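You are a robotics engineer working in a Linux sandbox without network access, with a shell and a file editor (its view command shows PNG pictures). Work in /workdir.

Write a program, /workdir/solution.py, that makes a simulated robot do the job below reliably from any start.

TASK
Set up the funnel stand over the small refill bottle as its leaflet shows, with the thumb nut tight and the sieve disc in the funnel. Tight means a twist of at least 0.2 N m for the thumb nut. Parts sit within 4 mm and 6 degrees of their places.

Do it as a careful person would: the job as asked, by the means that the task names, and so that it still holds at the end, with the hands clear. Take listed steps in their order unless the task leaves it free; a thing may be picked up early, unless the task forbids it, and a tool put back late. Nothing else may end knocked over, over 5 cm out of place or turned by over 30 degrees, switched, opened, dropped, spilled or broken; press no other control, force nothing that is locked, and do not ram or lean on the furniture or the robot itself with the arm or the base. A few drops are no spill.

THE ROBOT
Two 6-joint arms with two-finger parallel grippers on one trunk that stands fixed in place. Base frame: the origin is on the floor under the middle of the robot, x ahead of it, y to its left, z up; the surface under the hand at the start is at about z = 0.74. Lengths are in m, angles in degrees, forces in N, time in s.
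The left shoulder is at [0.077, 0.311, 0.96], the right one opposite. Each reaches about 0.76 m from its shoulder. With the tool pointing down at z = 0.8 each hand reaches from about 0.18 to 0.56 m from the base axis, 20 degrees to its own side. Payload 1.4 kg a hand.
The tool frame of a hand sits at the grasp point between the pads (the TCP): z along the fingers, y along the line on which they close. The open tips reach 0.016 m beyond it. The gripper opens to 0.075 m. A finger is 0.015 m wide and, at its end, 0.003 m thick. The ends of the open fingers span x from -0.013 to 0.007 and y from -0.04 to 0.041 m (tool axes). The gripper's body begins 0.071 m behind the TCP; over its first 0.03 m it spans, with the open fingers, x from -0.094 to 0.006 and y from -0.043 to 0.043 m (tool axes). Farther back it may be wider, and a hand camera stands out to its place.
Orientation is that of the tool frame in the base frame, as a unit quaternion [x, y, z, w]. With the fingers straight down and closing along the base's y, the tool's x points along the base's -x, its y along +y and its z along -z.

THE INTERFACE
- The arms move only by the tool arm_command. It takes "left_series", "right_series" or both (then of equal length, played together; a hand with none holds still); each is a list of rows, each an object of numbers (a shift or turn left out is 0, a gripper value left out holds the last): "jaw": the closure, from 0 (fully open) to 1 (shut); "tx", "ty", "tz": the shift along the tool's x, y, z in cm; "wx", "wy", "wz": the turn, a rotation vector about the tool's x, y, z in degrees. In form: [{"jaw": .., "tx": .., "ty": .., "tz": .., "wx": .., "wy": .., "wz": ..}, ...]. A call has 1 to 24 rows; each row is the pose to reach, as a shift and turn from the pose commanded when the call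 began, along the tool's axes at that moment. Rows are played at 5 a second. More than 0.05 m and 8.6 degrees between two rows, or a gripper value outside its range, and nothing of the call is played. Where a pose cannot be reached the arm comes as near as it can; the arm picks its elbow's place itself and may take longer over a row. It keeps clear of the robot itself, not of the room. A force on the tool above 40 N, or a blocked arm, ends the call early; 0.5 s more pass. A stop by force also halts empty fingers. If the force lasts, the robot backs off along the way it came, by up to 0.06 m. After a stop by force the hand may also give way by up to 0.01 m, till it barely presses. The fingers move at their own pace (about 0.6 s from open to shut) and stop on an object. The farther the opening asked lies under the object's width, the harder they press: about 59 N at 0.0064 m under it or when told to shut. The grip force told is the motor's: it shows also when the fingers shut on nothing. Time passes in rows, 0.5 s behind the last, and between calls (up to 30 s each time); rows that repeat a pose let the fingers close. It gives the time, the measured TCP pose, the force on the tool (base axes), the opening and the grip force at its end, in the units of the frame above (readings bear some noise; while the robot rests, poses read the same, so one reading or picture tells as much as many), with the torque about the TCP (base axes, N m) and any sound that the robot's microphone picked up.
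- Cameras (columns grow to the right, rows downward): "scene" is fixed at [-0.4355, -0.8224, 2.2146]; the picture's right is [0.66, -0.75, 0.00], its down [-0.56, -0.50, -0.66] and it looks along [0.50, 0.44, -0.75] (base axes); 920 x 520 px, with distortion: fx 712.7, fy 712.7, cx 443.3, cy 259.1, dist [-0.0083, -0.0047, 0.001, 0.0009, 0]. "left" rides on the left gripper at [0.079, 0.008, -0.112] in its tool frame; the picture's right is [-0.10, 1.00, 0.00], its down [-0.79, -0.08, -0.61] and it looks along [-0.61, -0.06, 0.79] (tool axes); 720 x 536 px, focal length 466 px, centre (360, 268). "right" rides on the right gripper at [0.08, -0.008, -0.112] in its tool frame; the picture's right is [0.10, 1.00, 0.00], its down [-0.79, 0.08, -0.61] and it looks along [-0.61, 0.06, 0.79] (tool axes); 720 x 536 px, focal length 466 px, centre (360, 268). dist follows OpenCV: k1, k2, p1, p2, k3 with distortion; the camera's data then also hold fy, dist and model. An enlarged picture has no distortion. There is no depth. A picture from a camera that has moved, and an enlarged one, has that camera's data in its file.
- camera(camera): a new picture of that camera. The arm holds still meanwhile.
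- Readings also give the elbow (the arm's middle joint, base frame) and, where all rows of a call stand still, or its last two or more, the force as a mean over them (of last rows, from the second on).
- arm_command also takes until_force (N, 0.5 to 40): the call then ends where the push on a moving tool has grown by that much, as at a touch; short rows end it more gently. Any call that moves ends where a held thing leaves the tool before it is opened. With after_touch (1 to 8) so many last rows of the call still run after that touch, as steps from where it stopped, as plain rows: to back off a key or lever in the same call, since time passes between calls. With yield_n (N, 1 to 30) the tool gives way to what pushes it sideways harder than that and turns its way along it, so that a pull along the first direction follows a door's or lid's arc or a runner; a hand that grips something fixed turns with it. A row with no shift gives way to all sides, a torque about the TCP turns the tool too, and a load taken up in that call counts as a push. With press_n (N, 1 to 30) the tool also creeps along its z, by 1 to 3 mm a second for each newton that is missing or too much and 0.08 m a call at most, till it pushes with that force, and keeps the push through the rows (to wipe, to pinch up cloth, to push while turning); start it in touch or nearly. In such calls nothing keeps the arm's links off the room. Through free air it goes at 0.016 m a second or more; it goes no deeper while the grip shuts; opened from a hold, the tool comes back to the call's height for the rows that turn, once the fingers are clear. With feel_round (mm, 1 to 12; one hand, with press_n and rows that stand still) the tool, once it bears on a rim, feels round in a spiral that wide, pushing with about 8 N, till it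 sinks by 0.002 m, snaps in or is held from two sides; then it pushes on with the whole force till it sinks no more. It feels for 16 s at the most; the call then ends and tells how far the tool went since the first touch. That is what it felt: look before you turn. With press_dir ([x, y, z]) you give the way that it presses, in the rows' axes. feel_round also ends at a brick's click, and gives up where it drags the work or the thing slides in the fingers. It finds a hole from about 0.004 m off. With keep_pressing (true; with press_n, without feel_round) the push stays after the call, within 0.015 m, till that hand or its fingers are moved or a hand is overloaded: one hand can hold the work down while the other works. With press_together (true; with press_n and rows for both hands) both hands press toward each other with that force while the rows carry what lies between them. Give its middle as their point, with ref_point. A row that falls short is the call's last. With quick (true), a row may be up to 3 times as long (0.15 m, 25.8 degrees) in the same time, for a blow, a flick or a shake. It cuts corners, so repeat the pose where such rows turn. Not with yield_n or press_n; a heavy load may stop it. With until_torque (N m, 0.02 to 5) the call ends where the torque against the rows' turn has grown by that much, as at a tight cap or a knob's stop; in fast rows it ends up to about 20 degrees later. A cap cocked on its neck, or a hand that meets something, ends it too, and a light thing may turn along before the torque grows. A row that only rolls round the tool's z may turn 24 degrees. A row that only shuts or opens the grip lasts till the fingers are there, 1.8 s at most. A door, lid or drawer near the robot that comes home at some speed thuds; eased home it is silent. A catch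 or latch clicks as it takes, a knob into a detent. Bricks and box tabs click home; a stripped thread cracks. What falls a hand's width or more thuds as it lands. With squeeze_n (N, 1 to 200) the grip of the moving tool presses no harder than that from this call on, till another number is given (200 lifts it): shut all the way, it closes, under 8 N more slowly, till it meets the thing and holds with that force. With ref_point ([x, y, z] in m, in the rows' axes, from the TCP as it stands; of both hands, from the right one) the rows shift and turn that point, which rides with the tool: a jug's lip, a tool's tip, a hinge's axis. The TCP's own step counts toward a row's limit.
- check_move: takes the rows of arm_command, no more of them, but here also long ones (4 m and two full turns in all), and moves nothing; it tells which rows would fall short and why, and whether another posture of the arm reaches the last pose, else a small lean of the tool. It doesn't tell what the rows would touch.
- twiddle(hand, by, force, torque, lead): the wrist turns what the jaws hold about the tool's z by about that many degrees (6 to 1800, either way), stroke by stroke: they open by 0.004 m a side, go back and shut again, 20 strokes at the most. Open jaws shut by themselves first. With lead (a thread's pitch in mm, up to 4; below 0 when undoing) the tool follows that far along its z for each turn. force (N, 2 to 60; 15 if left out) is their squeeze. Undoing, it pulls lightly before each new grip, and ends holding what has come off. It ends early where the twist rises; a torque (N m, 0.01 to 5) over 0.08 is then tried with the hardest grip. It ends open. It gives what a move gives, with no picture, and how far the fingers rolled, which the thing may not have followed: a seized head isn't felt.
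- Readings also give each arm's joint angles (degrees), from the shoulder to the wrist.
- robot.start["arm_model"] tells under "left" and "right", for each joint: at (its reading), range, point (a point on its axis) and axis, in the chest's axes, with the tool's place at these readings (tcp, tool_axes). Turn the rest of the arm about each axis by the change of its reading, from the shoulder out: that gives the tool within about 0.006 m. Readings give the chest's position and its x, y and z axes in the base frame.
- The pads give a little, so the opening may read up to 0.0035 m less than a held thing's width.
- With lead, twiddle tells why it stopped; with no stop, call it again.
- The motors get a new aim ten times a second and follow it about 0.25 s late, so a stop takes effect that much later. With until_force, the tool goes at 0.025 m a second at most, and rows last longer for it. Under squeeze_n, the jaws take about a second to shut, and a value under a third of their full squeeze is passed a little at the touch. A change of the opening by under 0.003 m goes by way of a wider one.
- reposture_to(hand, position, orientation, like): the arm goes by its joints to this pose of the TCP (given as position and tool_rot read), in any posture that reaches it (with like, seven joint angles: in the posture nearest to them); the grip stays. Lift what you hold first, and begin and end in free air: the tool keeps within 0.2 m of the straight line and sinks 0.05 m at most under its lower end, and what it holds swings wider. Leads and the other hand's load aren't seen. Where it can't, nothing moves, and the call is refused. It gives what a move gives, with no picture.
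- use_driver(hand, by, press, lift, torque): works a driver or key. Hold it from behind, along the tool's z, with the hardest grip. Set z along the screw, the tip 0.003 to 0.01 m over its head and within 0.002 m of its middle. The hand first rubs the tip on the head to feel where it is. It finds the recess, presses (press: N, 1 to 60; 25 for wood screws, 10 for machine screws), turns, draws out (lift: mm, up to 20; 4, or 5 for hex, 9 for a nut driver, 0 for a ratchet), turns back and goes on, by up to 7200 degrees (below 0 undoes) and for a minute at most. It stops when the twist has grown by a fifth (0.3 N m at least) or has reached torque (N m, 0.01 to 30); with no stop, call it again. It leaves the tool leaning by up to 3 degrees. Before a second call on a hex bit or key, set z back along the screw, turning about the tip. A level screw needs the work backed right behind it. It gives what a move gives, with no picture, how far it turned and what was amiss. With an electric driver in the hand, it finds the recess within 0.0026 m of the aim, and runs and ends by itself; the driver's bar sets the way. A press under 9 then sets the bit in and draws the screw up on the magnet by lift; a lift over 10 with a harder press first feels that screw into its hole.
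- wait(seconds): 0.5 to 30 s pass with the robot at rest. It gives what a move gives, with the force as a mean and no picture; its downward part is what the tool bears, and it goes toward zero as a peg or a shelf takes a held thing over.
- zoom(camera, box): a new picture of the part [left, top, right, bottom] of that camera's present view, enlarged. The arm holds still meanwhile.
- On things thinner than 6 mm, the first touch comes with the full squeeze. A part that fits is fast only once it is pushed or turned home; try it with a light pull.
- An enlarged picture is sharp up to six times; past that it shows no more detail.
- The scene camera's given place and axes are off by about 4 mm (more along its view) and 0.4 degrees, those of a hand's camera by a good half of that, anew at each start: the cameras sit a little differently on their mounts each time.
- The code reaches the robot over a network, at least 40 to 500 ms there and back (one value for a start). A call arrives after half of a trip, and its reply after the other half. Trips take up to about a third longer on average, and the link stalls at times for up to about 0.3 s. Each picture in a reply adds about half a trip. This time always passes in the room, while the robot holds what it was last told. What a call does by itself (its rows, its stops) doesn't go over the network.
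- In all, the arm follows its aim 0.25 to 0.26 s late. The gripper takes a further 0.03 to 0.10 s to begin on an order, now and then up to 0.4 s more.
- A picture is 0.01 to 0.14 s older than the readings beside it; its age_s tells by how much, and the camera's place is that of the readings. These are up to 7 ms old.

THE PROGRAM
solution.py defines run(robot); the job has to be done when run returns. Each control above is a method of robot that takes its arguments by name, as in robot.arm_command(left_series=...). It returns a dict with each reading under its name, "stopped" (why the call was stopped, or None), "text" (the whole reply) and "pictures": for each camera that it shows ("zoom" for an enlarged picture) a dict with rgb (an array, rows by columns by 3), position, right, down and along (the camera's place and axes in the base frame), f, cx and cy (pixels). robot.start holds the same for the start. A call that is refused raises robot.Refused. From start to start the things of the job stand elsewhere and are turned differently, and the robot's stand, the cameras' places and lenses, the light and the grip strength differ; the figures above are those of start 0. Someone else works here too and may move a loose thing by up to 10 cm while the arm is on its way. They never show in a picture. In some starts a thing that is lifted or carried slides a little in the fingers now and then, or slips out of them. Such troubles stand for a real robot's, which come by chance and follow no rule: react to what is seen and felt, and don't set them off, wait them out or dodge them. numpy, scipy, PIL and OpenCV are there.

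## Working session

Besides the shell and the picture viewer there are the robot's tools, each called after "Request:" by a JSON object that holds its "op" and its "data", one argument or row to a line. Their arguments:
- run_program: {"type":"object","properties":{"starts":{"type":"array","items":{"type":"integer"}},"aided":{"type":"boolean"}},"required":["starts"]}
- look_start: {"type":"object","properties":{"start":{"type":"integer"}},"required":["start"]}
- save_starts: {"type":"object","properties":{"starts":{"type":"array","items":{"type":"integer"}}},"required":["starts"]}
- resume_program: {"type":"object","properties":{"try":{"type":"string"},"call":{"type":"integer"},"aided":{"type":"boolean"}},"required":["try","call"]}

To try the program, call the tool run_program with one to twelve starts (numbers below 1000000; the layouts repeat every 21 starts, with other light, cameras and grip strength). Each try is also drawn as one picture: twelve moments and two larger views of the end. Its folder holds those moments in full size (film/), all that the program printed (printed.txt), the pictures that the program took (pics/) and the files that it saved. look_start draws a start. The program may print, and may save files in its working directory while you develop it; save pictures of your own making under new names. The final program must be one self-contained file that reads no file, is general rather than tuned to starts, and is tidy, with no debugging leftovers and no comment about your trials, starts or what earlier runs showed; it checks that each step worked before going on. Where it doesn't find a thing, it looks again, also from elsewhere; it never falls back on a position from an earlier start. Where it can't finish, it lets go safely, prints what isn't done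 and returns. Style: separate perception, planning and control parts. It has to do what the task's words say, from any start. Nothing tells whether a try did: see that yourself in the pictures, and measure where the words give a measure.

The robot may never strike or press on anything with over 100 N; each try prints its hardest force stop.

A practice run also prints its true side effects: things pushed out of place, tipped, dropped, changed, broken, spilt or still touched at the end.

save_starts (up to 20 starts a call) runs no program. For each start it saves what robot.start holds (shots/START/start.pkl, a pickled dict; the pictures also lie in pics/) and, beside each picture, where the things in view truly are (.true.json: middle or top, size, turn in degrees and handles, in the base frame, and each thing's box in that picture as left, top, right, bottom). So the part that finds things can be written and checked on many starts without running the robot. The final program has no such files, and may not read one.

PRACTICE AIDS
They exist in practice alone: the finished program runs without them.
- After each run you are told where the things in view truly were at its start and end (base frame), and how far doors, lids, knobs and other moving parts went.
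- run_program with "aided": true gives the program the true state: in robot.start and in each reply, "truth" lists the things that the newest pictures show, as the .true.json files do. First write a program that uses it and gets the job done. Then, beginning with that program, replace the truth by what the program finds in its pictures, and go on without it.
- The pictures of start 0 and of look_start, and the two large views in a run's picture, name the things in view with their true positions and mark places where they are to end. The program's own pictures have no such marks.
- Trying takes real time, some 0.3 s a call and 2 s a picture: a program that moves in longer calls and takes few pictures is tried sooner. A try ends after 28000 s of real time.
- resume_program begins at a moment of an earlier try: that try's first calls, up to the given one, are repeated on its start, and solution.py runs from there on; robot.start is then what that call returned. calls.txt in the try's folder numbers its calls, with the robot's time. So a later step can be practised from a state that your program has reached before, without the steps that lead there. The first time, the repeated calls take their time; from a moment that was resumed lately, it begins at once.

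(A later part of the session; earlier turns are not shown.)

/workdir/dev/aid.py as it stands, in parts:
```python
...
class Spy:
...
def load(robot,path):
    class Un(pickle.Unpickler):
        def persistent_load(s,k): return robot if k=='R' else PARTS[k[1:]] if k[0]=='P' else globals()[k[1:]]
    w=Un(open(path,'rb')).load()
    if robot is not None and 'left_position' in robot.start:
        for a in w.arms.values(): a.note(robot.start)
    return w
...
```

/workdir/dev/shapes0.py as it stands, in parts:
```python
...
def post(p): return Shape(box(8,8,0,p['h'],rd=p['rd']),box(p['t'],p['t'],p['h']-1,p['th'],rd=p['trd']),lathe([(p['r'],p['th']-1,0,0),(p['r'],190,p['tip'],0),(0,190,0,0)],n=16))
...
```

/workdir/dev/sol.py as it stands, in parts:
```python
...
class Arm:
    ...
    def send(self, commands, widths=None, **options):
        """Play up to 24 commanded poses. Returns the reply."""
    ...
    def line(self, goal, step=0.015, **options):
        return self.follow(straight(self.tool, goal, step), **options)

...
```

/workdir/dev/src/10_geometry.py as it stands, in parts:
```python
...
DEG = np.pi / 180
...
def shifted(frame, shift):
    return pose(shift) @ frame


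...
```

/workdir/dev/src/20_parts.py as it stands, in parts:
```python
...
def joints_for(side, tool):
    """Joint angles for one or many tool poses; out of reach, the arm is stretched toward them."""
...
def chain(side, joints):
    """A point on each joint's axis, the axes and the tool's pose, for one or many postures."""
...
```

```bash
cd /workdir && cat dev/src/50_planning.py dev/src/60_control.py
```

```text
# ======================================================================================
# Planning: free space, routes and places to look from
# ======================================================================================

class Obstacle:
    def __init__(self, bulk, frame=pose(), padding=0.0):
        self.bulk, self.back, self.padding = np.array(bulk, float) * MM, inv(frame), padding

    def distance(self, points):
        x, y, z = np.moveaxis(points @ self.back[:3, :3].T + self.back[:3, 3], -1, 0)
        nearest = np.inf
        for middle, bottom, top, half_x, half_y, corner in self.bulk:
            flat = beyond(abs(x - middle) - half_x + corner, abs(y) - half_y + corner) - corner
            nearest = np.minimum(nearest, beyond(flat, np.maximum(bottom - z, z - top)))
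        return nearest - self.padding


def beyond(a, b):
    """Signed distance from a corner, given those from its two sides."""
    return np.sqrt(np.maximum(a, 0) ** 2 + np.maximum(b, 0) ** 2) + np.minimum(np.maximum(a, b), 0)


def rod(start, end, radius_mm):
    axis = unit(end - start)
    swing = unit(np.cross(Z, axis) + 1e-9 * X) * angle_between(Z, axis)
    return Obstacle([drum(radius_mm, -radius_mm, norm(end - start) / MM + radius_mm)], pose(start, turn(swing)))


SURROUNDINGS = [
    Obstacle([brick(2000, 2000, 0, TABLE / MM)]),
    Obstacle([brick(130, 440, 790, 860, 30), drum(90, 0, 790), drum(60, 860, 1600, -40)]),
    Obstacle([drum(45, 860, 1000)], pose(shoulder("left") * [1, 1, 0])),
    Obstacle([drum(45, 860, 1000)], pose(shoulder("right") * [1, 1, 0])),
    Obstacle([brick(2000, 500, 0, 2000)], pose([0, 1.08, 0])),
    Obstacle([brick(2000, 500, 0, 2000)], pose([0, -1.26, 0])),
]


def hand_balls(width):
    """Balls that cover the hand: centre, radius, and the gap that is comfortable around each."""
    balls = []
    for z, back, thick in ((16, -6, 3), (8, -11, 3.5), (-2, -18, 5), (-16, -27, 7), (-33, -45, 15), (-48, -94, 30)):
        xs = np.linspace(back, 7, 2 + (7 - back) // 22)
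        for x, y, sign in itertools.product(xs, (0, thick) if thick > 4 else (thick,), (1, -1)):
            balls.append([x, sign * (width / MM / 2 + y), z, 0, 1 + (16 - z) / 10])
    balls += [[x, y, -75, 17, 10] for x in (-80, -56, -32, -8) for y in (-36, -12, 12, 36)]
    balls += [[-44, 0, z, 38, 15] for z in (-110, -145, -180)]
    balls += [[86, 0, -124, 21, 12], [50, 0, -125, 13, 12], [15, 0, -125, 13, 12]]
    return np.array(balls) * MM


def part_balls(part):
    """Points on the surface of a part, in the form of hand_balls."""
    points = []
    for x, bottom, top, half_x, half_y, corner in part.bulk:
        rim = np.array([[1, 1], [1, 0], [1, -1], [0, -1], [-1, -1], [-1, 0], [-1, 1], [0, 1]], float)
        rim = (unit(rim) if corner else rim) * [half_x, half_y] + [x, 0]
        points += [[*xy, z, 0, 3] for xy in rim for z in np.linspace(bottom, top, 2 + int(top - bottom) // 40)]
    return np.array(points) * MM


def effort(joints, others):
    """About how far the arm sweeps between postures, in metres."""
    return norm((joints - others) * [0.45, 0.45, 0.35, 0.2, 0.2, 0.12], axis=-1)


class Space:
    """The room that one arm has, with its fingers this far open and perhaps a part in them."""

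    def __init__(self, rig, side, obstacles, width=OPEN, load=None):
        self.rig, self.side, self.obstacles = rig, side, obstacles
        balls = hand_balls(width)
        if load:
            held = part_balls(load[0])
            balls = np.vstack([balls, np.c_[carry(load[1], held[:, :3]), held[:, 3:]]])
        self.centres = balls[:, :3]
        self.radii = np.r_[balls[:, 3], 0.048, np.full(9, 0.045)]
        self.comfort = np.r_[balls[:, 4], np.full(10, 0.02)]

    def gaps(self, joints):
        """The distance of each ball of the arm from the nearest obstacle."""
        points, axes, tool = self.rig.links(self.side, joints)
        shares = np.linspace(0, 1, 7)[:, None]
        arm = [points[..., 4:5, :] + 0.07 * axes[..., 4:5, :], (points[..., 3:4, :] + points[..., 4:5, :]) / 2,
               points[..., 2:3, :] * shares + points[..., 3:4, :] * (1 - shares),
               0.75 * points[..., 2:3, :] + 0.25 * points[..., 1:2, :]]
        centres = np.concatenate([carry(tool, self.centres), *arm], -2)
        return np.min([obstacle.distance(centres) for obstacle in self.obstacles], 0) - self.radii

    def strain(self, tools):
        """How tight each pose is for joints and room: 0 is easy, infinite is not possible."""
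        joints = self.rig.joints(self.side, tools).reshape(-1, 6)
        margin, strain = joint_margin(joints), np.full(len(joints), np.inf)
        able = margin > 1.5 * DEG
        if able.any():
            room = (self.gaps(joints[able]) / self.comfort).min(-1)
            strain[able] = np.where(room > 0, 3 * np.maximum(1 - room, 0) ** 2, np.inf)
            strain[able] += 2 * np.maximum(1 - margin[able] / (18 * DEG), 0) ** 2
        return strain.reshape(tools.shape[:-2])

    def route(self, start, goal, wanted=0.025):
        """Tool poses that lead from start to goal, well clear of everything; None if there are none."""
        rng = np.random.default_rng(0)
        stops = [start, goal] + [shifted(end, height * Z - inward * unit((end[:3, 3] - shoulder(self.side)) * [1, 1, 0]))
                                 for end in (start, goal)
                                 for height, inward in ((0.04, 0), (0.09, 0.01), (0.16, 0.04), (0.07, 0.07), (0.25, 0.08))]
        for _ in range(24):
            between = nudged(start, gap(goal, start) * rng.uniform())
            between[:3, 3] = [*(between[:2, 3] + rng.normal([-0.05, 0], 0.08)), rng.uniform(0.9, 1.2)]
            stops.append(between)
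        stops = np.array(stops)
        joints = self.rig.joints(self.side, stops)
        if joint_margin(joints[1]) < 0:
            return None
        near_ends = self.gaps(joints[:2]) - 0.002

        def clear(postures):
            travel = norm(self.rig.links(self.side, postures)[2][:, None, :3, 3] - stops[:2, :3, 3], axis=-1)
            needed = np.minimum(wanted, (near_ends.min(-1) + 0.25 * travel).min(-1))
            return self.gaps(postures).min(-1) > needed

        usable = clear(joints) & (joint_margin(joints) > 3 * DEG)
        lengths = effort(joints[:, None], joints)
        between = [i for i in np.flatnonzero(usable) if i > 1]
        options = [(0, *via, 1) for count in range(3) for via in itertools.permutations(between, count)]
        options.sort(key=lambda way: lengths[way[:-1], way[1:]].sum() + 0.05 * len(way))
        legs = {}
        for way in options:
            for a, b in zip(way, way[1:]):
                if (a, b) not in legs:
                    postures = np.linspace(joints[a], joints[b], 2 + int(lengths[a, b] / 0.02))[1:]
                    legs[a, b] = postures if clear(postures).all() else None
                if legs[a, b] is None:
                    break
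            else:
                postures = np.vstack([np.vstack([legs[leg], legs[leg][-1]]) for leg in zip(way, way[1:])])
                return self.rig.links(self.side, postures)[2]
        return None


HAND_BULK = [brick(10, 42, -15, 16, -3), brick(30, 55, -45, -15, -22), brick(52, 70, -90, -45, -44),
             drum(34, -205, -90, -44), brick(60, 20, -142, -108, 42)]


def arm_obstacles(rig, side, tool):
    points, axes, _ = rig.links(side, rig.joints(side, tool))
    return [Obstacle(HAND_BULK, tool, 0.01), rod(points[1], points[2], 55), rod(points[2], points[3], 55),
            rod(points[3], points[4], 50), rod(points[4], points[4] + 0.06 * axes[4], 55)]


def aimed(rig, side, target, distances, rotations):
    """Tool poses with these rotations that have the target in the clear part of the camera's picture."""
    lens = rig.lens(side)
    sight = lens[:3, :3] @ unit(Z - 0.29 * Y)
    offsets = lens[:3, 3] + np.multiply.outer(distances, sight)
    return pose(target - np.einsum("rij,dj->dri", rotations, offsets), rotations).reshape(-1, 4, 4)


def in_sight(eyes, target, obstacles, spare=0.05):
    """Whether the lines from the eyes to the target are free, but for the last stretch."""
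    lengths = norm(eyes - target, axis=-1)[:, None, None]
    points = target + unit(eyes - target)[:, None] * (spare + (lengths - spare) * np.linspace(0, 1, 24)[:, None])
    return np.min([obstacle.distance(points) for obstacle in obstacles], 0).min(-1) > 0.008


LOOKING_TURNS = np.array([tool_turn(yaw * DEG, lean * DEG) @ turn(roll * DEG * X)
                          for yaw in range(-180, 180, 20) for lean in (-40, -20, 0, 20, 40, 60) for roll in (-25, 0, 25)])
RESTING_JOINTS = {side: np.array([25 * sign, -12, 98, 72, 0, 0]) * DEG for side, sign in SIDES.items()}
WORK_AREA = np.array([[x, y, TABLE] for x in np.arange(0.19, 0.74, 0.04) for y in np.arange(-0.68, 0.5, 0.04)])


def vantages(space, targets, distances):
    """Reachable tool poses with a free sight of one of the targets, and their strain."""
    tools = np.vstack([aimed(space.rig, space.side, target, distances, LOOKING_TURNS) for target in targets])
    strain = space.strain(tools)
    return tools[strain < 2], strain[strain < 2]


def coverage(lenses, points):
    """How well each of many hand cameras would show each point: 0 to 1."""
    x, y, z = np.moveaxis(carry(inv(lenses), points), -1, 0)
    sight = lenses[:, None, :3, 3] - points
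    distance = norm(sight, axis=-1)
    inside = (abs(x) < 0.68 * z) & (y > -0.5 * z) & (y < -0.06 * z)
    return inside * np.minimum(1, sight[..., 2] / distance / 0.7) * np.minimum(1, 0.5 / distance)


# ======================================================================================
# Planning: how to take a part so that it can also be put where it belongs
# ======================================================================================

BACK_OFF = pose([0, 0, -0.06])
LEANS = np.arange(-180, 180, 7.5) * DEG


@dataclass
class Transfer:
    side: str
    grip: Grip
    hold: np.ndarray        # the tool's pose in the part's frame
    start: np.ndarray       # the part's pose, turned as it is to be taken
    goal: np.ndarray        # the part's pose, turned as it is to be put down
    cost: float


def holds(grip):
    """Tool poses in a part's frame that put the pads on this grip."""
    rotations = np.concatenate([tool_turn(yaw * DEG, LEANS) for yaw in grip.yaws])
    return pose((np.array(grip.point) - grip.depth * rotations[..., 2]) * MM, rotations)


def handling_strain(space, frames, grasps, rise):
    """The strain of each grasp on a part at each of its frames, with coming, going and lifting."""
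    tools = frames @ grasps[:, None]
    strain = space.strain(tools)
    for variant in (tools @ BACK_OFF, shifted(tools, rise * Z)):
        able = np.isfinite(strain)
        if able.any():
            strain[able] = np.maximum(strain[able], 0.6 * space.strain(variant[able]))
    return strain + 0.15 * ((np.arcsin(tools[..., 2, 0].clip(-1, 1)) + 20 * DEG) / (20 * DEG)) ** 2


def plan_transfer(rig, part, start, goal, obstacles, rises, sides=SIDES):
    """The easiest way for one hand to move a part from start to goal; None if there is none."""
    best = None
    starts, goals = start @ part.twins(), goal @ part.twins()
    for side, grip in itertools.product(sides, part.grips):
        grasps = holds(grip)
        taking, putting = (
            handling_strain(Space(rig, side, obstacles + [Obstacle(part.bulk, frames[0])], grip.opening * MM),
                            frames, grasps, rise)
            for frames, rise in zip((starts, goals), rises))
        sweep = effort(*(joints_for(side, frames @ grasps[:, None])[index]
                         for frames, index in ((starts, np.s_[:, :, None]), (goals, np.s_[:, None]))))
        costs = taking[:, :, None] + putting[:, None] + 0.5 * sweep + grip.cost
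        g, s, e = np.unravel_index(costs.argmin(), costs.shape)
        if costs[g, s, e] < (best.cost if best else np.inf):
            best = Transfer(side, grip, grasps[g], starts[s], goals[e], costs[g, s, e])
    return best


# ======================================================================================
# Control: moving an arm to true poses
# ======================================================================================

def read_tool(reply, side):
    return pose(reply[side + "_position"], Rotation.from_quat(reply[side + "_tool_rot"]).as_matrix())


class Arm:
    """One arm. Rows count from the last commanded pose, so that is tracked, as is its lead over the tool."""

    def __init__(self, robot, rig, side):
        self.robot, self.rig, self.side = robot, rig, side
        self.note(robot.start)
        self.command, self.lead = self.reading, np.zeros(6)
        self.load = None

    def note(self, reply):
        side = self.side
        self.reading = read_tool(reply, side)
        self.width, self.squeeze = reply[side + "_grip_width"], reply[side + "_grip_force"]
        self.force, self.torque = np.array(reply[side + "_ft_force"]), np.array(reply[side + "_wrist_torque"])

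    @property
    def tool(self):
        return self.rig.true_tool(self.side, self.reading)

    def commands_for(self, tools):
        readings = chain(self.side, self.rig.joints(self.side, np.asarray(tools)))[2]
        return [nudged(reading, self.lead) for reading in readings]

    def rows(self, commands):
        steps = (gap(inv(self.command) @ command, pose()) for command in commands)
        return [dict(zip(("tx", "ty", "tz", "wx", "wy", "wz"), np.r_[step[:3] * 100, step[3:] / DEG].tolist()))
                for step in steps]

    def send(self, commands, widths=None, **options):
        """Play up to 24 commanded poses. Returns the reply."""
        rows = self.rows(commands)
        if widths is not None:
            for row, width in zip(rows, np.broadcast_to(widths, len(rows))):
                row["jaw"] = float(np.clip(1 - width / OPEN, 0, 1))
        reply = self.robot.arm_command(**{self.side + "_series": rows}, **options)
        self.note(reply)
        self.command = commands[-1]
        if reply["stopped"] or "press_n" in options or "yield_n" in options:
            self.command, self.lead = self.reading, np.zeros(6)
        return reply

    def follow(self, tools, widths=None, **options):
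        """Go through true poses. Returns why the arm stopped early, or None."""
        commands, last = [], self.command
        for command in self.commands_for(tools):
            commands.extend(straight(last, command, 0.04, 8 * DEG))
            last = command
        for first in range(0, len(commands), 24):
            stopped = self.send(commands[first:first + 24], widths, **options)["stopped"]
            if stopped:
                return stopped
        return None

    def travel(self, tools, width=None):
        self.lead = np.zeros(6)
        stopped = self.follow(tools, width)
        miss = gap(tools[-1], self.tool)
        if stopped or norm(miss[:3]) > 0.02 or norm(miss[3:]) > 6 * DEG:
            self.command = self.reading
            raise Setback(f"the {self.side} arm did not get through ({stopped or 'it fell short'})")

    def line(self, goal, step=0.015, **options):
        return self.follow(straight(self.tool, goal, step), **options)

    def correct(self, goal, gain=1.0):
        """Add what the tool is off its goal to the command's lead."""
        miss = gap(goal, self.tool)
        limit = np.r_[[0.02] * 3, [3 * DEG] * 3]
        self.lead = np.clip(self.lead + gain * miss, -limit, limit)

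    def miss(self, goal):
        """From the tool to a goal, measured at the foot of what it holds."""
        held = self.load[1] if self.load else pose()
        return gap(goal @ held, self.tool @ held)

    def settle(self, goal, within=0.9 * MM, tries=6):
        """Work against sag and friction until the tool is at its goal."""
        for _ in range(tries):
            miss = self.miss(goal)
            if norm(miss[:3]) < within and norm(miss[3:]) < 0.8 * DEG:
                break
            self.correct(goal, 0.8)
            self.follow([goal])

    def grip(self, width, squeeze=200):
        self.send([self.command] * 3, width, squeeze_n=squeeze)
```

```bash
cd /workdir && cat dev/src/65_cell.py dev/aid.py dev/exp016.py
```

```text
# ======================================================================================
# The workplace: arms, cameras and what is known to stand where
# ======================================================================================

def other(side):
    return "right" if side == "left" else "left"


class Workplace:
    def __init__(self, robot):
        self.robot = robot
        self.first_views = {name: View(name, picture) for name, picture in robot.start["pictures"].items()}
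        self.rig = Rig({side: read_tool(robot.start, side) for side in SIDES}, self.first_views)
        self.arms = {side: Arm(robot, self.rig, side) for side in SIDES}
        self.marks, self.mounted = {}, []
        self.unknown = [Obstacle([brick(1000, 1000, 0, 945, 1170)]), Obstacle([brick(500, 1000, 0, 1010, 1130)])]

    @property
    def things(self):
        """The pose of each thing that is on the table or on the stand."""
        return {**{part: mark.frame for part, mark in self.marks.items()}, **{part: self.seat(part) for part in self.mounted}}

    def seat(self, part):
        return self.marks[BASE].frame @ pose([part.seat[0] * MM, 0, part.seat[1] * MM])

    def placed(self, view):
        view.frame = self.rig.true_camera(view.camera, view.told)
        view.screens = [(hand_shape(arm.width), arm.tool) for arm in self.arms.values()]
        return view

    def view(self, camera):
        return self.placed(View(camera, self.robot.camera(camera=camera)["pictures"][camera]))

    def zoom(self, camera, point, size):
        """An enlarged view of about size metres around a point; None if that is out of the picture."""
        whole = self.first_views[camera]
        whole.frame = (self.arms[camera].tool @ self.rig.lens(camera) if camera in SIDES
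                       else self.rig.true_camera(camera, whole.told))
        middle = whole.pixels(point)
        if (middle < 0).any() or (middle > whole.size).any():
            return None
        half = whole.size * np.clip(size * whole.scale(point) / whole.size[1], 1 / 6, 1) / 2
        middle = np.clip(middle, half, whole.size - half)
        box = np.r_[middle - half, middle + half].astype(int).tolist()
        return self.placed(View(camera, self.robot.zoom(camera=camera, box=box)["pictures"]["zoom"]))

    def screens(self, *but):
        return [(part.shape, frame) for part, frame in self.things.items() if part not in but]

    def obstacles(self, *but):
        things = [Obstacle(part.bulk, frame) for part, frame in self.things.items() if part not in but]
        return SURROUNDINGS + self.unknown + things

    def space(self, side, width=None):
        arm, partner = self.arms[side], self.arms[other(side)]
        obstacles = self.obstacles() + arm_obstacles(self.rig, partner.side, partner.tool)
        return Space(self.rig, side, obstacles, arm.width if width is None else width, arm.load)

    def go(self, side, tool, width=None):
        arm = self.arms[side]
        space = self.space(side, max(arm.width, width or 0))
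        for wanted in (0.03, 0.015, 0.006):
            route = space.route(arm.tool, tool, wanted)
            if route is not None:
                return arm.travel(route, width)
        raise Setback(f"no free way for the {side} arm")

    def rest(self, side):
        resting = self.rig.links(side, RESTING_JOINTS[side])[2]
        if norm(gap(resting, self.arms[side].tool)[:3]) > 0.03:
            self.go(side, resting)

    def watch(self, side, point):
        """Bring this hand's camera to where it sees a point across the other hand's line of sight."""
        partner = self.arms[other(side)]
        space = self.space(side)
        space.obstacles += [Obstacle([drum(130, -60, 150)], pose(partner.tool[:3, 3]))]
        tools, strain = vantages(space, [point], [0.3, 0.38, 0.46, 0.54])
        eyes = (tools @ self.rig.lens(side))[:, :3, 3]
        blockers = self.obstacles() + [Obstacle(HAND_BULK, partner.tool)]
        free = in_sight(eyes, point, blockers)
        across = np.sin(angle_between(eyes - point, (partner.tool @ self.rig.lens(partner.side))[:3, 3] - point))
        steep = unit(eyes - point)[:, 2]
        costs = strain + 4 * (1 - across) + 4 * (steep - 0.45) ** 2 + norm(eyes - point, axis=1) + 9 * ~free
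        costs += 0.5 * effort(self.rig.joints(side, tools), self.rig.joints(side, self.arms[side].tool))
        for i in costs.argsort()[:5]:
            if free[i] and self.space(side).route(self.arms[side].tool, tools[i]) is not None:
                return self.go(side, tools[i])

    def gauge(self, side, receiver, cameras):
        """Where the held part is in relation to the part that is to receive it.

        Both are fitted in the same pictures, so that the cameras' errors cancel. Returns the
        part's pose and the largest uncertainty of its place.
        """
        arm = self.arms[side]
        part, expected, home = arm.load[0], arm.tool @ arm.load[1], self.things[receiver]
        point = expected[:3, 3]
        total, pull = belief(4, 1.5), np.zeros(6)
        for camera in cameras:
            view = self.view(camera) if camera == side else self.zoom(camera, point, 0.15)
            if view is None:
                continue
            anchor = fit(receiver.shape, home, [view], belief(4, 0.5), self.screens(receiver) + [(part.shape, expected)], 0.008)
            drift = receiver.nearest(anchor.frame, home) @ inv(home)
            others = [(shape, drift @ frame) for shape, frame in self.screens()]
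            held = fit(part.shape, drift @ expected, [view], belief(4, 1.5), others, 0.008)
            DEBUG("gauge", camera, view, receiver, anchor, part, held, gap(inv(drift) @ part.nearest(held.frame, expected), expected))
            if min(anchor.score, held.score) > 0.45 and min(anchor.share, held.share) > 0.1:
                anchored = seen_at(trust(receiver, view, anchor), home[:3, 3] - point) + belief(4, 0.5)
                information = loosened(trust(part, view, held), anchored)
                total = total + information
                pull += information @ gap(inv(drift) @ part.nearest(held.frame, expected), expected)
        return nudged(expected, np.linalg.solve(total, pull)), np.sqrt(np.linalg.eigvalsh(inv(total)[:3, :3]).max())


import pickle,time,json,os
np.set_printoptions(precision=2,suppress=True,linewidth=200)
U=np.array([1e3,1e3,1e3,1/DEG,1/DEG,1/DEG])
KEY={'cup':CUP,'bottle':BOTTLE,'post':POST,'arm':RING_ARM,'funnel':FUNNEL,'disc':SIEVE,'nut':NUT,'base':BASE,'holder':HOLDER}
def truth_frames(items):
    out={}
    for t in items:
        p=KEY.get(t['name'].split()[-1])
        if p is None: continue
        T=pose([*t['centre'][:2],t['foot_top_z'][0]])@spin(t['yaw']*DEG)
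        if p is RING_ARM: T=T@pose([-.058,0,0])
        if t['tilt']>170: T=T@pose([0,0,t['size'][2]],turn(np.pi*Y))
        out[p]=T
    return out
class Spy:
    def __init__(s,robot): s.r=robot;s.start=robot.start;s.Refused=robot.Refused;s.n=0;s.last=robot.start;s.truth={}
    def __getattr__(s,k):
        def f(**kw):
            r=getattr(s.r,k)(**kw);s.n+=1;s.last=r
            for t in r.get('truth',[]): s.truth[t['name'].split()[-1]]=t
            return r
        return f
    def tr(s,*names): return ' '.join(f"{n}:{s.truth[n]['centre']} y{s.truth[n]['yaw']} t{s.truth[n]['tilt']}" for n in names if n in s.truth)
NPIC=[0]
def draw(view,items,screens=(),tag=''):
    im=np.ascontiguousarray(view.rgb[:,:,::-1])
    for (sh,T),col in zip(items,[(0,255,0),(255,0,255),(255,255,0),(0,255,255)]*5):
        for p in Outline(sh,T,view,[s for s in screens if s[0] is not sh]).pixels: cv2.circle(im,(int(p[0]*8),int(p[1]*8)),7,col,-1,cv2.LINE_AA,3)
    NPIC[0]+=1;cv2.putText(im,tag,(3,18),0,0.6,(0,0,255),2);cv2.imwrite(f'd{NPIC[0]:03d}.jpg',im)
def aided_setup(w):
    W=truth_frames(w.robot.start['truth']);rig=w.rig
    for s,a in w.arms.items():
        v=w.first_views[s];rig.use_fingers(s,v,fit(finger_edges(a.width),a.reading,[v],belief(3,.3),search=.006))
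    for s in SIDES: w.rest(s)
    m=Mark(BASE,W[BASE].copy())
    for s in SIDES:
        tools,strain=vantages(w.space(s,OPEN),[W[BASE][:3,3]+.02*Z],[.28,.36,.44]);q=rig.joints(s,tools)
        steep=coverage(tools@rig.lens(s),W[BASE][None,:3,3])[:,0];ok=(steep>.85)&(strain<1);tools,q=tools[ok],q[ok];far=np.full(len(q),9.)
        for k in range(5):
            i=far.argmax() if k else effort(q,rig.joints(s,w.arms[s].tool)).argmin()
            far=np.minimum(far,norm((q-q[i])*[2,1,1,1,1,.6],axis=1))
            w.go(s,tools[i],OPEN);v=w.view(s);B=m.frame
            f=fit(BASE.shape,B,[v],belief(30,6),search=.06 if k==0 else .02);f=fit(BASE.shape,f.frame,[v],belief(10,2))
            print('cal',s,round(f.score,2),gap(f.frame,B)*U)
            if f.score>.5: rig.add_sighting(m,v,f);rig.solve()
        w.rest(s)
    D=m.frame@inv(W[BASE]);w.marks={p:Mark(p,D@T) for p,T in W.items()};w.marks[BASE]=m;w.unknown=w.unknown[1:];print('gauge',gap(m.frame,W[BASE])*U)
import io
PARTS={p.name:p for p in KIT+(BASE,HOLDER)+((LEAFLET,) if 'LEAFLET' in globals() else ())}
class Pk(pickle.Pickler):
    def persistent_id(s,o):
        if isinstance(o,Part): return 'P'+o.name
        if isinstance(o,Spy): return 'R'
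        if isinstance(o,type) and globals().get(o.__name__) is o and o.__module__==Part.__module__: return 'C'+o.__name__
def save(w,name):
    with open(name+'.pkl','wb') as f: Pk(f).dump(w)
    print('SAVED',name,'call',w.robot.n)
def load(robot,path):
    class Un(pickle.Unpickler):
        def persistent_load(s,k): return robot if k=='R' else PARTS[k[1:]] if k[0]=='P' else globals()[k[1:]]
    w=Un(open(path,'rb')).load()
    if robot is not None and 'left_position' in robot.start:
        for a in w.arms.values(): a.note(robot.start)
    return w
def DEBUG(kind,*a):
    if kind=='gauge':
        cam,v,rec,an,part,held,e=a;draw(v,[(part.shape,held.frame),(rec.shape,an.frame)],[(part.shape,held.frame),(rec.shape,an.frame)],f'{cam} {part.name}')
        print(f'   gauge {cam} rec {an.score:.2f}/{an.share:.2f} held {held.score:.2f}/{held.share:.2f}',e*U)
def brief(r): return [l for l in r['text'].split('\n') if not l.startswith(('left_','right_','chest','time'))][:3]
def say(a,goal,tag=''):
    print(f'  {tag} miss',-a.miss(goal)*U,'lead',a.lead[:3]*1e3,'F',a.force,'M',a.torque,'w',round(a.width*1e3,1),a.squeeze)
REC={CUP:BASE,BOTTLE:CUP,POST:BASE,RING_ARM:POST,NUT:POST,FUNNEL:RING_ARM,SIEVE:FUNNEL}
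def take(w,part,rise=.04,sides=SIDES,squeeze=40):
    t=plan_transfer(w.rig,part,w.things[part],w.seat(part),w.obstacles(part),(rise,.07 if part in(POST,FUNNEL) else .04),sides)
    a=w.arms[t.side];w.rest(other(t.side));print(part.name,t.side,t.grip.point,round(np.arcsin(-(t.goal@t.hold)[2,0])/DEG),round(t.cost,2))
    w.go(t.side,t.start@t.hold@BACK_OFF,t.grip.opening*MM);v=w.view(t.side)
    f=fit(part.shape,t.start,[v],belief([10,10,2],[.4,.4,3]),w.screens(part),search=.015);draw(v,[(part.shape,f.frame)],tag='pre '+part.name)
    print(' seen',round(f.score,2),round(f.share,2),gap(f.frame,t.start)*U)
    S=part.nearest(f.frame,t.start);T=S@t.hold
    a.line(T@pose([0,0,-.02]));a.correct(T@pose([0,0,-.02]));a.line(T,.01);a.settle(T);say(a,T,'at')
    a.grip(0,squeeze);del w.marks[part]
    G=inv(a.tool)@S;G=shifted(G,-Y*carry(G,np.array(t.grip.point)*MM)[1])
    a.line(shifted(T,rise*Z));v=w.view(t.side)
    h=fit(part.shape,a.tool@G,[v],belief([2,.6,2],[.7,1.5,.7],a.tool[:3,:3]));draw(v,[(part.shape,h.frame)],tag='held '+part.name)
    G2=inv(a.tool)@part.nearest(h.frame,a.tool@G);print(' held',round(h.score,2),round(h.share,2),gap(G2,G)*U,a.width)
    a.load=(part,G);w.extra=dict(side=t.side,goal=t.goal,opening=t.grip.opening*MM);return a
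def regauge(w,a,cams=None):
    part=a.load[0];P,sd=w.gauge(a.side,REC[part],cams or (a.side,other(a.side),'scene'))
    print(' gauged',gap(P,a.tool@a.load[1])*U,'sd',round(sd*1e3,2),'| from seat',gap(P,w.extra['goal'])*U,w.robot.tr(part.name.split()[-1]));a.load=(part,inv(a.tool)@P)
def hover(w,height):
    a=w.arms[w.extra['side']];goal=w.extra['goal']
    T=shifted(goal,height*Z)@inv(a.load[1]);w.go(a.side,shifted(T,.012*Z));a.correct(shifted(T,.012*Z));a.line(T);w.watch(other(a.side),goal[:3,3]+(height-.005)*Z);regauge(w,a)
    return a,goal
def lower(w,a,goal,heights):
    name=a.load[0].name.split()[-1]
    for z in heights:
        T=shifted(goal,z*MM*Z)@inv(a.load[1]);a.line(T,.005);say(a,T,f'z={z}')
        if a.miss(T)[2]<-.004: return False
        lead=a.lead[2];a.correct(T,.7);a.lead[2]=lead
    return True
def release(w,a):
    part=a.load[0];a.follow([a.tool]);a.grip(w.extra['opening']);a.load=None;w.mounted.append(part);a.line(a.tool@BACK_OFF);goal=w.seat(part)
    v=w.view(a.side);f=fit(part.shape,goal,[v],belief(3,2),w.screens(part));draw(v,[(part.shape,f.frame)],w.screens(),'after '+part.name)
    print(' after',round(f.score,2),gap(part.nearest(f.frame,goal),goal)*U,w.robot.tr(part.name.split()[-1]))
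def run(robot):
    robot=Spy(robot);w=Workplace(robot);aided_setup(w)
    take(w,CUP);a,g=hover(w,.018);a.settle(shifted(g,.014*Z)@inv(a.load[1]));lower(w,a,g,(9,6,3,0,-3));regauge(w,a);release(w,a)
    take(w,BOTTLE);a,g=hover(w,.03);a.settle(shifted(g,.026*Z)@inv(a.load[1]));lower(w,a,g,(21,17,12,6,0,-3));regauge(w,a);release(w,a)
    take(w,POST,.045,squeeze=200);a,g=hover(w,.062);save(w,'post')
```

```bash
cd /workdir && ls runs/016_start20 | head -50; cat runs/016_start20/printed.txt; cat dev/show.py dev/vis.py dev/build.sh; python dev/show.py 016_start20 2>&1 | tail -3
```

```text
calls.txt
d001.jpg
d002.jpg
d003.jpg
d004.jpg
d005.jpg
d006.jpg
d007.jpg
d008.jpg
d009.jpg
d010.jpg
d011.jpg
d012.jpg
d013.jpg
d014.jpg
d015.jpg
d016.jpg
d017.jpg
d018.jpg
d019.jpg
d020.jpg
d021.jpg
d022.jpg
d023.jpg
film
film.png
pics
post.pkl
printed.txt
solution.py
cal left 0.73 [ 6.24 -5.65  2.75 -0.65 -0.21  0.76]
cal left 0.77 [-5.89 -9.85  7.46 -2.5  -0.03 -0.44]
cal left 0.76 [ 2.07  3.6   2.72  0.11 -0.05  0.11]
cal left 0.72 [ 3.31  0.42 -0.39  0.08 -0.24  0.06]
cal left 0.71 [ 0.95  3.67 -0.4  -1.51  0.02  0.02]
cal right 0.71 [5.84 3.47 2.57 0.   0.25 0.15]
cal right 0.77 [-4.8   6.02 -4.45  1.25  0.81  0.14]
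cal right 0.76 [ 1.92  0.32  0.4   0.3   0.13 -0.37]
cal right 0.76 [-0.79 -3.38  5.81  0.01  0.05 -0.27]
cal right 0.78 [-1.14  1.43 -3.56 -0.32  0.2   0.25]
gauge [-1.3   0.08  0.    0.    0.   -0.19]
drip cup right (0, 0, 14.5) 22 0.1
 seen 0.65 1.0 [-0.17 -1.06  0.47 -0.13 -0.16  0.06]
  at miss [ 0.44 -0.59  0.45 -0.08 -0.1   0.04] lead [ 1.08 -0.37 -1.18] F [ 1.6  1.8 -0.6] M [ 0.   -0.04 -0.01] w 75.0 0.0
 held 0.59 0.9 [-0.86 -0.31  1.02  0.06 -0.64 -0.03] 0.0571
   gauge right rec 0.78/0.43 held 0.62/0.90 [ 1.59 -0.67 -1.89 -0.13 -0.64  0.14]
   gauge left rec 0.67/0.63 held 0.58/0.53 [ 2.02 -1.87 -3.78  1.22  0.02  0.18]
   gauge scene rec 0.34/0.18 held 0.41/0.48 [ 0.22  0.08 -0.   -0.63  0.26  0.05]
 gauged [ 1.98 -0.65 -2.67  0.54 -0.48 -0.04] sd 0.49 | from seat [ 0.94 -0.71 14.98  0.68 -0.27  0.13] cup:[0.47, -0.085, 0.783] y30.0 t1
  z=9 miss [ 1.31  1.5   2.78  0.36 -0.11  0.06] lead [1.41 0.84 2.76] F [1.  0.4 1. ] M [-0.01  0.05  0.  ] w 57.1 34.0
  z=6 miss [-0.38  1.04  3.47  0.25 -0.08  0.05] lead [ 0.53 -0.09  2.76] F [-4.4 -2.6  0.4] M [ 0.09 -0.02  0.03] w 57.1 34.5
  z=3 miss [ 0.99  0.09  4.88  0.37 -0.23 -0.05] lead [ 0.83 -0.73  2.76] F [-6.4 -3.4  1.3] M [-0.03  0.01 -0.05] w 57.1 34.6
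   gauge right rec 0.74/0.46 held 0.61/0.88 [-1.13  2.14  0.5  -0.66 -0.28  0.33]
   gauge left rec 0.66/0.66 held 0.56/0.54 [-0.79 -0.11 -1.59  0.63  0.4   0.17]
   gauge scene rec 0.32/0.18 held 0.32/0.37 [ 5.7   1.57  0.6  -0.16  0.31  0.03]
 gauged [-1.02  2.17 -0.03  0.06 -0.11 -0.04] sd 0.49 | from seat [-0.03  2.26  7.85  0.43 -0.34 -0.09] cup:[0.469, -0.082, 0.776] y30.0 t1
 after 0.79 [ 0.12 -0.    2.33 -0.03 -1.09  0.  ] cup:[0.47, -0.085, 0.767] y29.0 t0
bottle right (0, 0, 72) 30 0.16
 seen 0.81 0.96 [ 0.14 -2.99  2.24 -0.21 -0.16 -0.51]
  at miss [ 0.51  0.21  0.39  0.04 -0.57  0.09] lead [ 3.16 -0.25 -0.46] F [-3.2 -1.   0.5] M [ 0.05  0.07 -0.01] w 75.0 0.0
 held 0.62 0.76 [-1.03  0.09  3.82  0.16  1.5  -0.1 ] 0.0467
   gauge right rec 0.86/0.12 held 0.67/0.76 [ 0.55  2.13 -4.78 -1.61  0.77  0.01]
   gauge left rec 0.71/0.65 held 0.75/0.67 [ 0.58  0.22 -1.61  0.63  0.7  -0.01]
   gauge scene rec 0.00/0.00 held 0.36/0.06 [-4.04  2.76 -4.49 -0.63 -0.4   0.01]
 gauged [ 0.12  0.86 -1.69 -0.29  0.55  0.02] sd 0.68 | from seat [-1.42  1.19 28.27 -0.43  1.06 -0.22] bottle:[0.47, -0.083, 0.852] y120.0 t1
  z=21 miss [ 1.34  0.84  4.13  0.13 -0.42 -0.15] lead [1.09 0.34 4.92] F [1.7 0.7 0.4] M [0.02 0.04 0.01] w 46.7 32.1
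   gauge right rec 0.83/0.15 held 0.66/0.76 [ 0.29  2.84 -3.47 -1.4   0.27 -0.01]
   gauge left rec 0.75/0.59 held 0.74/0.67 [ 0.03  0.29 -0.03  0.9   0.13  0.  ]
   gauge scene rec 0.00/0.00 held 0.33/0.08 [-6.02 -0.97 -1.7   0.23 -1.1  -0.  ]
 gauged [-0.43  0.95 -0.14 -0.07  0.05  0.02] sd 0.63 | from seat [ 0.91  1.79 24.99  0.06 -0.37 -0.13] bottle:[0.47, -0.083, 0.848] y120.0 t1
 after 0.85 [ 1.08 -0.93  3.09  0.58 -0.59  0.  ] bottle:[0.469, -0.084, 0.823] y117.0 t0
post left (0, 0, 120) 45 0.55
 seen 0.77 0.72 [-5.38  1.85  4.62  0.26  0.05 -1.1 ]
  at miss [ 0.47 -0.23 -0.42  0.16  0.22 -0.01] lead [ 3.65 -0.95 -0.59] F [-2.2  0.4  2. ] M [0.08 0.1  0.07] w 46.0 0.1
 held 0.62 0.33 [-0.85  1.39 -0.14 -0.02 -0.38  0.19] 0.0154
   gauge left rec 0.00/0.00 held 0.87/0.34 [ 1.46  2.35  0.81  0.97  0.56 -0.98]
   gauge right rec 0.78/0.24 held 0.85/0.42 [ 4.53 -2.54 -2.09  0.26  0.26  1.07]
   gauge scene rec 0.74/0.68 held 0.94/0.46 [ 4.38  3.88  0.4   0.02 -0.41  0.56]
 gauged [ 5.91  0.86 -2.79  0.16 -0.03  0.47] sd 0.74 | from seat [ 6.    0.07 60.05  0.2  -0.13  0.41] post:[0.476, 0.009, 0.912] y-89.0 t1
SAVED post call 111
import sys,glob;sys.path.insert(0,'/workdir/dev')
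from vis import *
d=glob.glob(f'/workdir/runs/{sys.argv[1]}*')[0];fs=sorted(glob.glob(d+'/d*.jpg'))
if len(sys.argv)>2: fs=eval(f'fs[{sys.argv[2]}]') if ':' in sys.argv[2] else [fs[int(i)] for i in sys.argv[2].split(',')]
cols=2 if len(fs)<=4 else 3 if len(fs)<=9 else 4 if len(fs)<=12 else 5;w=1800//cols
mosaic([cv2.imread(f) for f in fs],cols,(min(w,800),int(min(w,800)*.7)),'/workdir/tmp/a.png');print(len(fs))
import cv2,numpy as np
def mosaic(ims,cols,size=None,path='tmp/a.png',labels=None):
    """ims: BGR images; size=(w,h) of each tile"""
    if size is None: size=ims[0].shape[1::-1]
    out=[]
    for i,im in enumerate(ims):
        s=min(size[0]/im.shape[1],size[1]/im.shape[0])
        im=cv2.resize(np.ascontiguousarray(im),(int(im.shape[1]*s),int(im.shape[0]*s)),interpolation=cv2.INTER_AREA if s<1 else cv2.INTER_LINEAR)
        t=np.zeros((size[1],size[0],3),np.uint8);t[:im.shape[0],:im.shape[1]]=im
        if labels: cv2.putText(t,str(labels[i]),(3,14),0,0.5,(0,255,255),1,cv2.LINE_AA)
        out.append(t)
    while len(out)%cols: out.append(np.zeros_like(out[0]))
    cv2.imwrite(path,np.vstack([np.hstack(out[i:i+cols]) for i in range(0,len(out),cols)]))
def sq(im):
    h,w=im.shape[:2];return im[:,w//2-h//2:w//2+h//2]
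#!/bin/bash
# usage: dev/build.sh [extra files...]  -> solution.py and dev/sol.py
cd /workdir; cat dev/src/*.py > dev/sol.py; cat dev/sol.py "$@" > solution.py; python3 -m py_compile solution.py
23
```

View /workdir/start0/pics/000_scene.png

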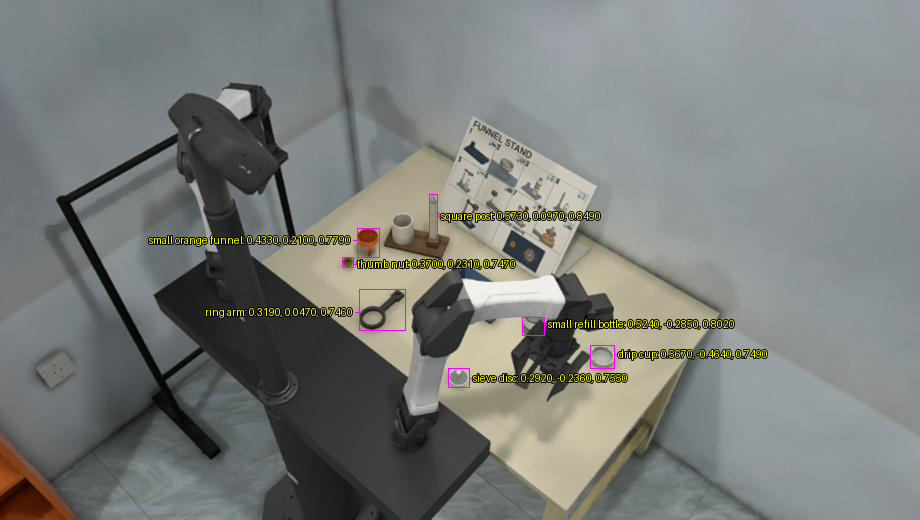

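View /workdir/tmp/a.png

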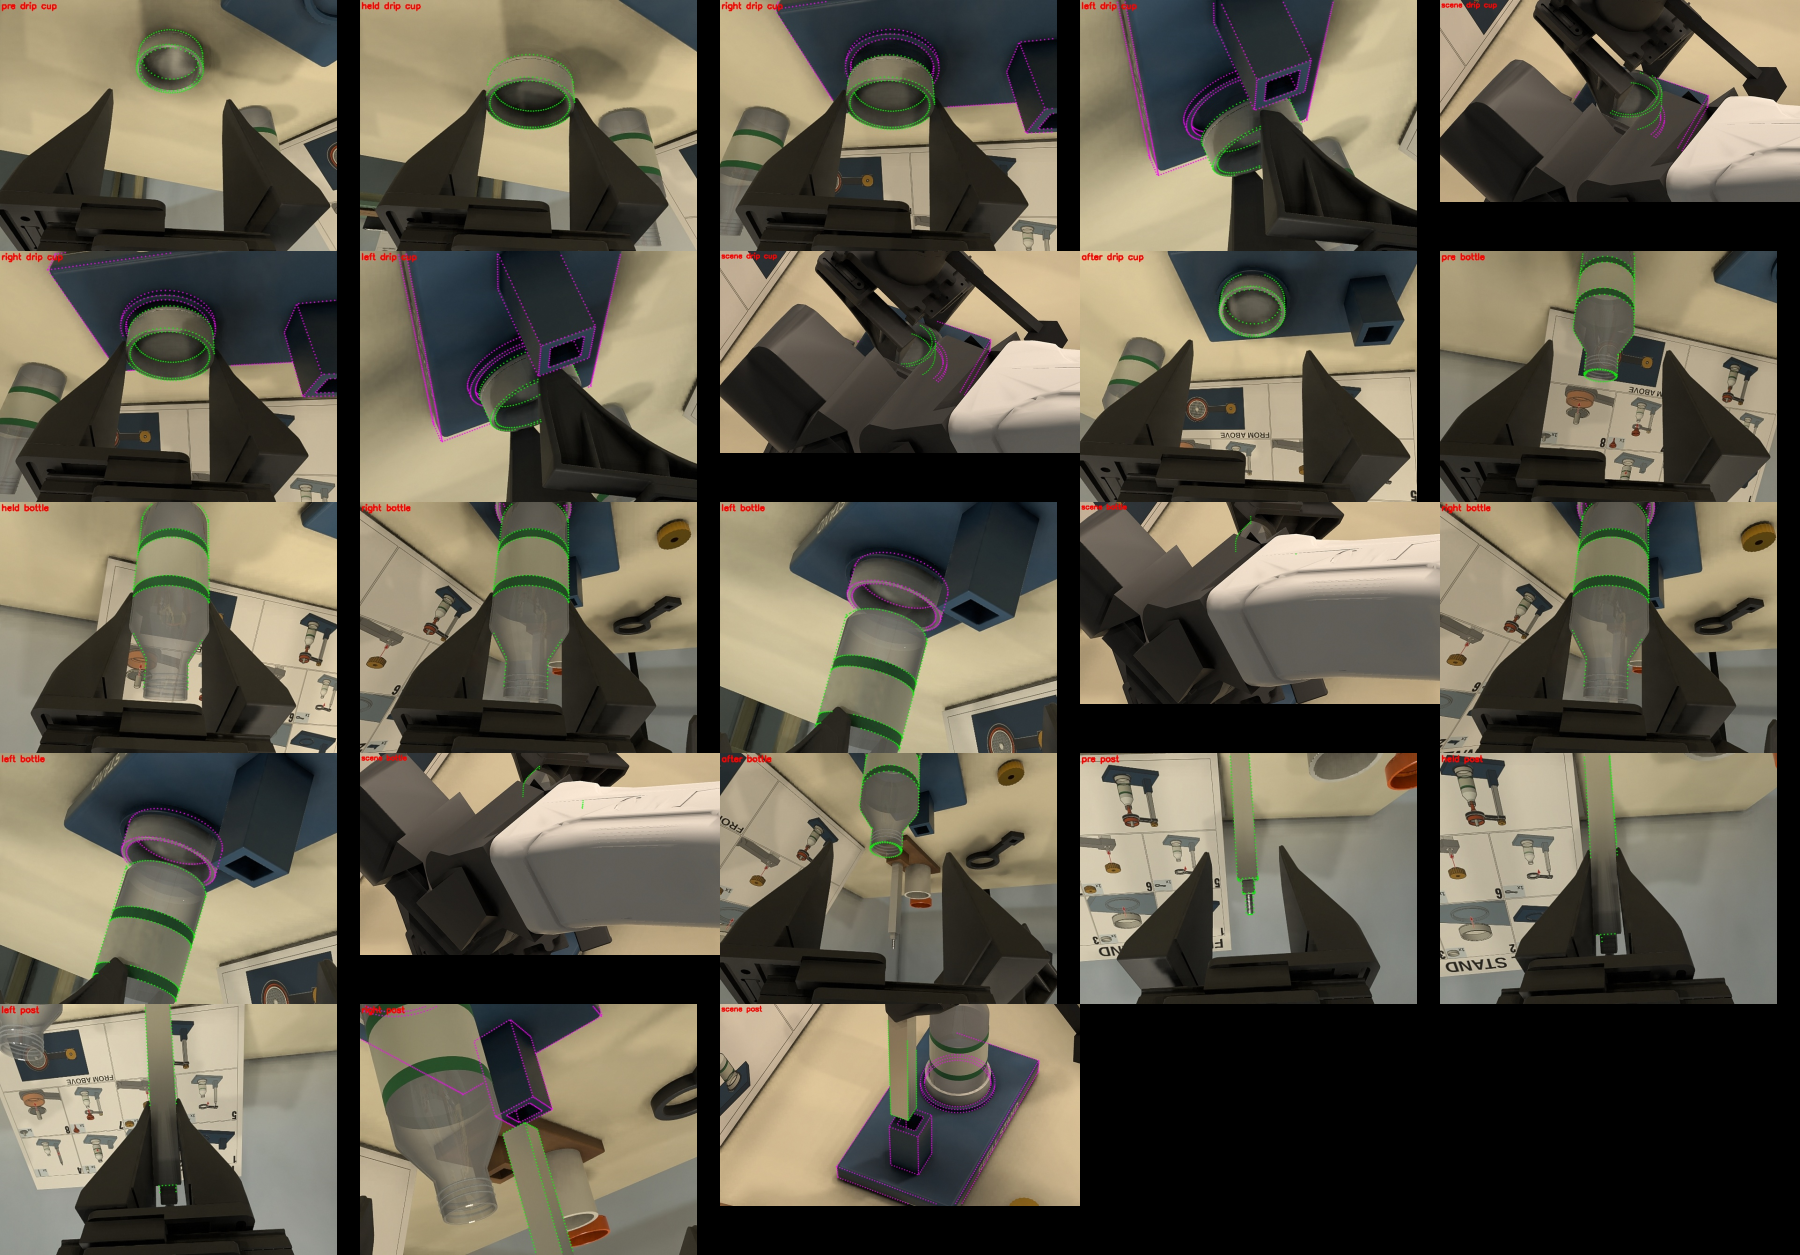

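```bash
cd /workdir && cat > dev/exp017.py <<'EOF'
def run(robot):
    robot=Spy(robot);w=load(robot,'/workdir/runs/016_start20/post.pkl');a=w.arms['left']
    print({k:v for k,v in robot.start.items() if k.startswith('left')})
    a.line(shifted(a.tool,.03*Z))
    log=[]
    for a in (w.arms['left'],w.arms['right']):
        c0=joints_for(a.side,a.command)
        for j in range(6):
            st=[.15,.15,.2,.4,.5,.5][j]*DEG
            for k in [1,2,3,4,5,6,5,4,3,2,1,0,-1,-2,-3,-4,-5,-6,-4,-2,0,2,0]:
                c=c0.copy();c[j]+=k*st
                r=a.send([chain(a.side,c)[2]])
                log.append(dict(side=a.side,j=j,c=c,q=joints_for(a.side,a.reading),ja=r[a.side+'_joint angles'],F=a.force,M=a.torque,t=r['time'],T=a.reading))
    pickle.dump(log,open('log.pkl','wb'))
EOF
dev/build.sh dev/aid.py dev/exp017.py
```

```text
(no output)
```

Request:
{"op": "resume_program", "data": {
  "try": "016_start20",
  "call": 111,
  "aided": true
}}

```text
start 20: the program ran to its end; ended at 422 s after 277 calls; force stops 0; side effects: fs post is still touched; picture: runs/017_start20/film.png
truly, at the start (base frame, m): drip cup middle [0.414, -0.21, 0.749], turned -23.0 degrees; small refill bottle middle [0.547, -0.246, 0.802], turned 73.0 degrees; square post middle [0.564, 0.147, 0.849], turned -82.0 degrees; ring arm middle [0.387, 0.224, 0.746], turned 54.0 degrees; small orange funnel middle [0.571, 0.326, 0.779], turned -146.0 degrees; sieve disc middle [0.236, -0.217, 0.755], turned -174.0 degrees; thumb nut middle [0.363, 0.017, 0.747], turned 9.0 degrees; funnel stand base middle [0.47, -0.05, 0.774], turned -90.0 degrees; funnel holder middle [0.556, 0.197, 0.78], turned -82.0 degrees
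truly, at the end (base frame, m): drip cup middle [0.47, -0.085, 0.767], turned 30.0 degrees; small refill bottle middle [0.387, -0.199, 0.764], turned 25.0 degrees; square post middle [0.477, 0.007, 0.937], turned -90.0 degrees; ring arm middle [0.387, 0.224, 0.746], turned 54.0 degrees; small orange funnel middle [0.571, 0.326, 0.779], turned -146.0 degrees; thumb nut middle [0.363, 0.017, 0.747], turned 9.0 degrees; funnel stand base middle [0.47, -0.05, 0.774], turned -90.0 degrees; funnel holder middle [0.556, 0.197, 0.78], turned -82.0 degrees; funnel stand leaflet middle [0.73, -0.084, 0.873], turned -89.0 degrees
{'left_position': [0.469, 0.0055, 0.9444], 'left_tool_rot': [-0.014, 0.923, -0.012, 0.385], 'left_ft_force': [0.1, -0.9, -0.9], 'left_wrist_torque': [0.02, 0.03, 0.01], 'left_grip_width': 0.0157, 'left_grip_force': 58.8, 'left_joint angles': [42.1, 27.2, 0.0, 86.5, 29.1, 117.9, 34.3], 'left_elbow': [0.1642, 0.2051, 1.1982]}
```

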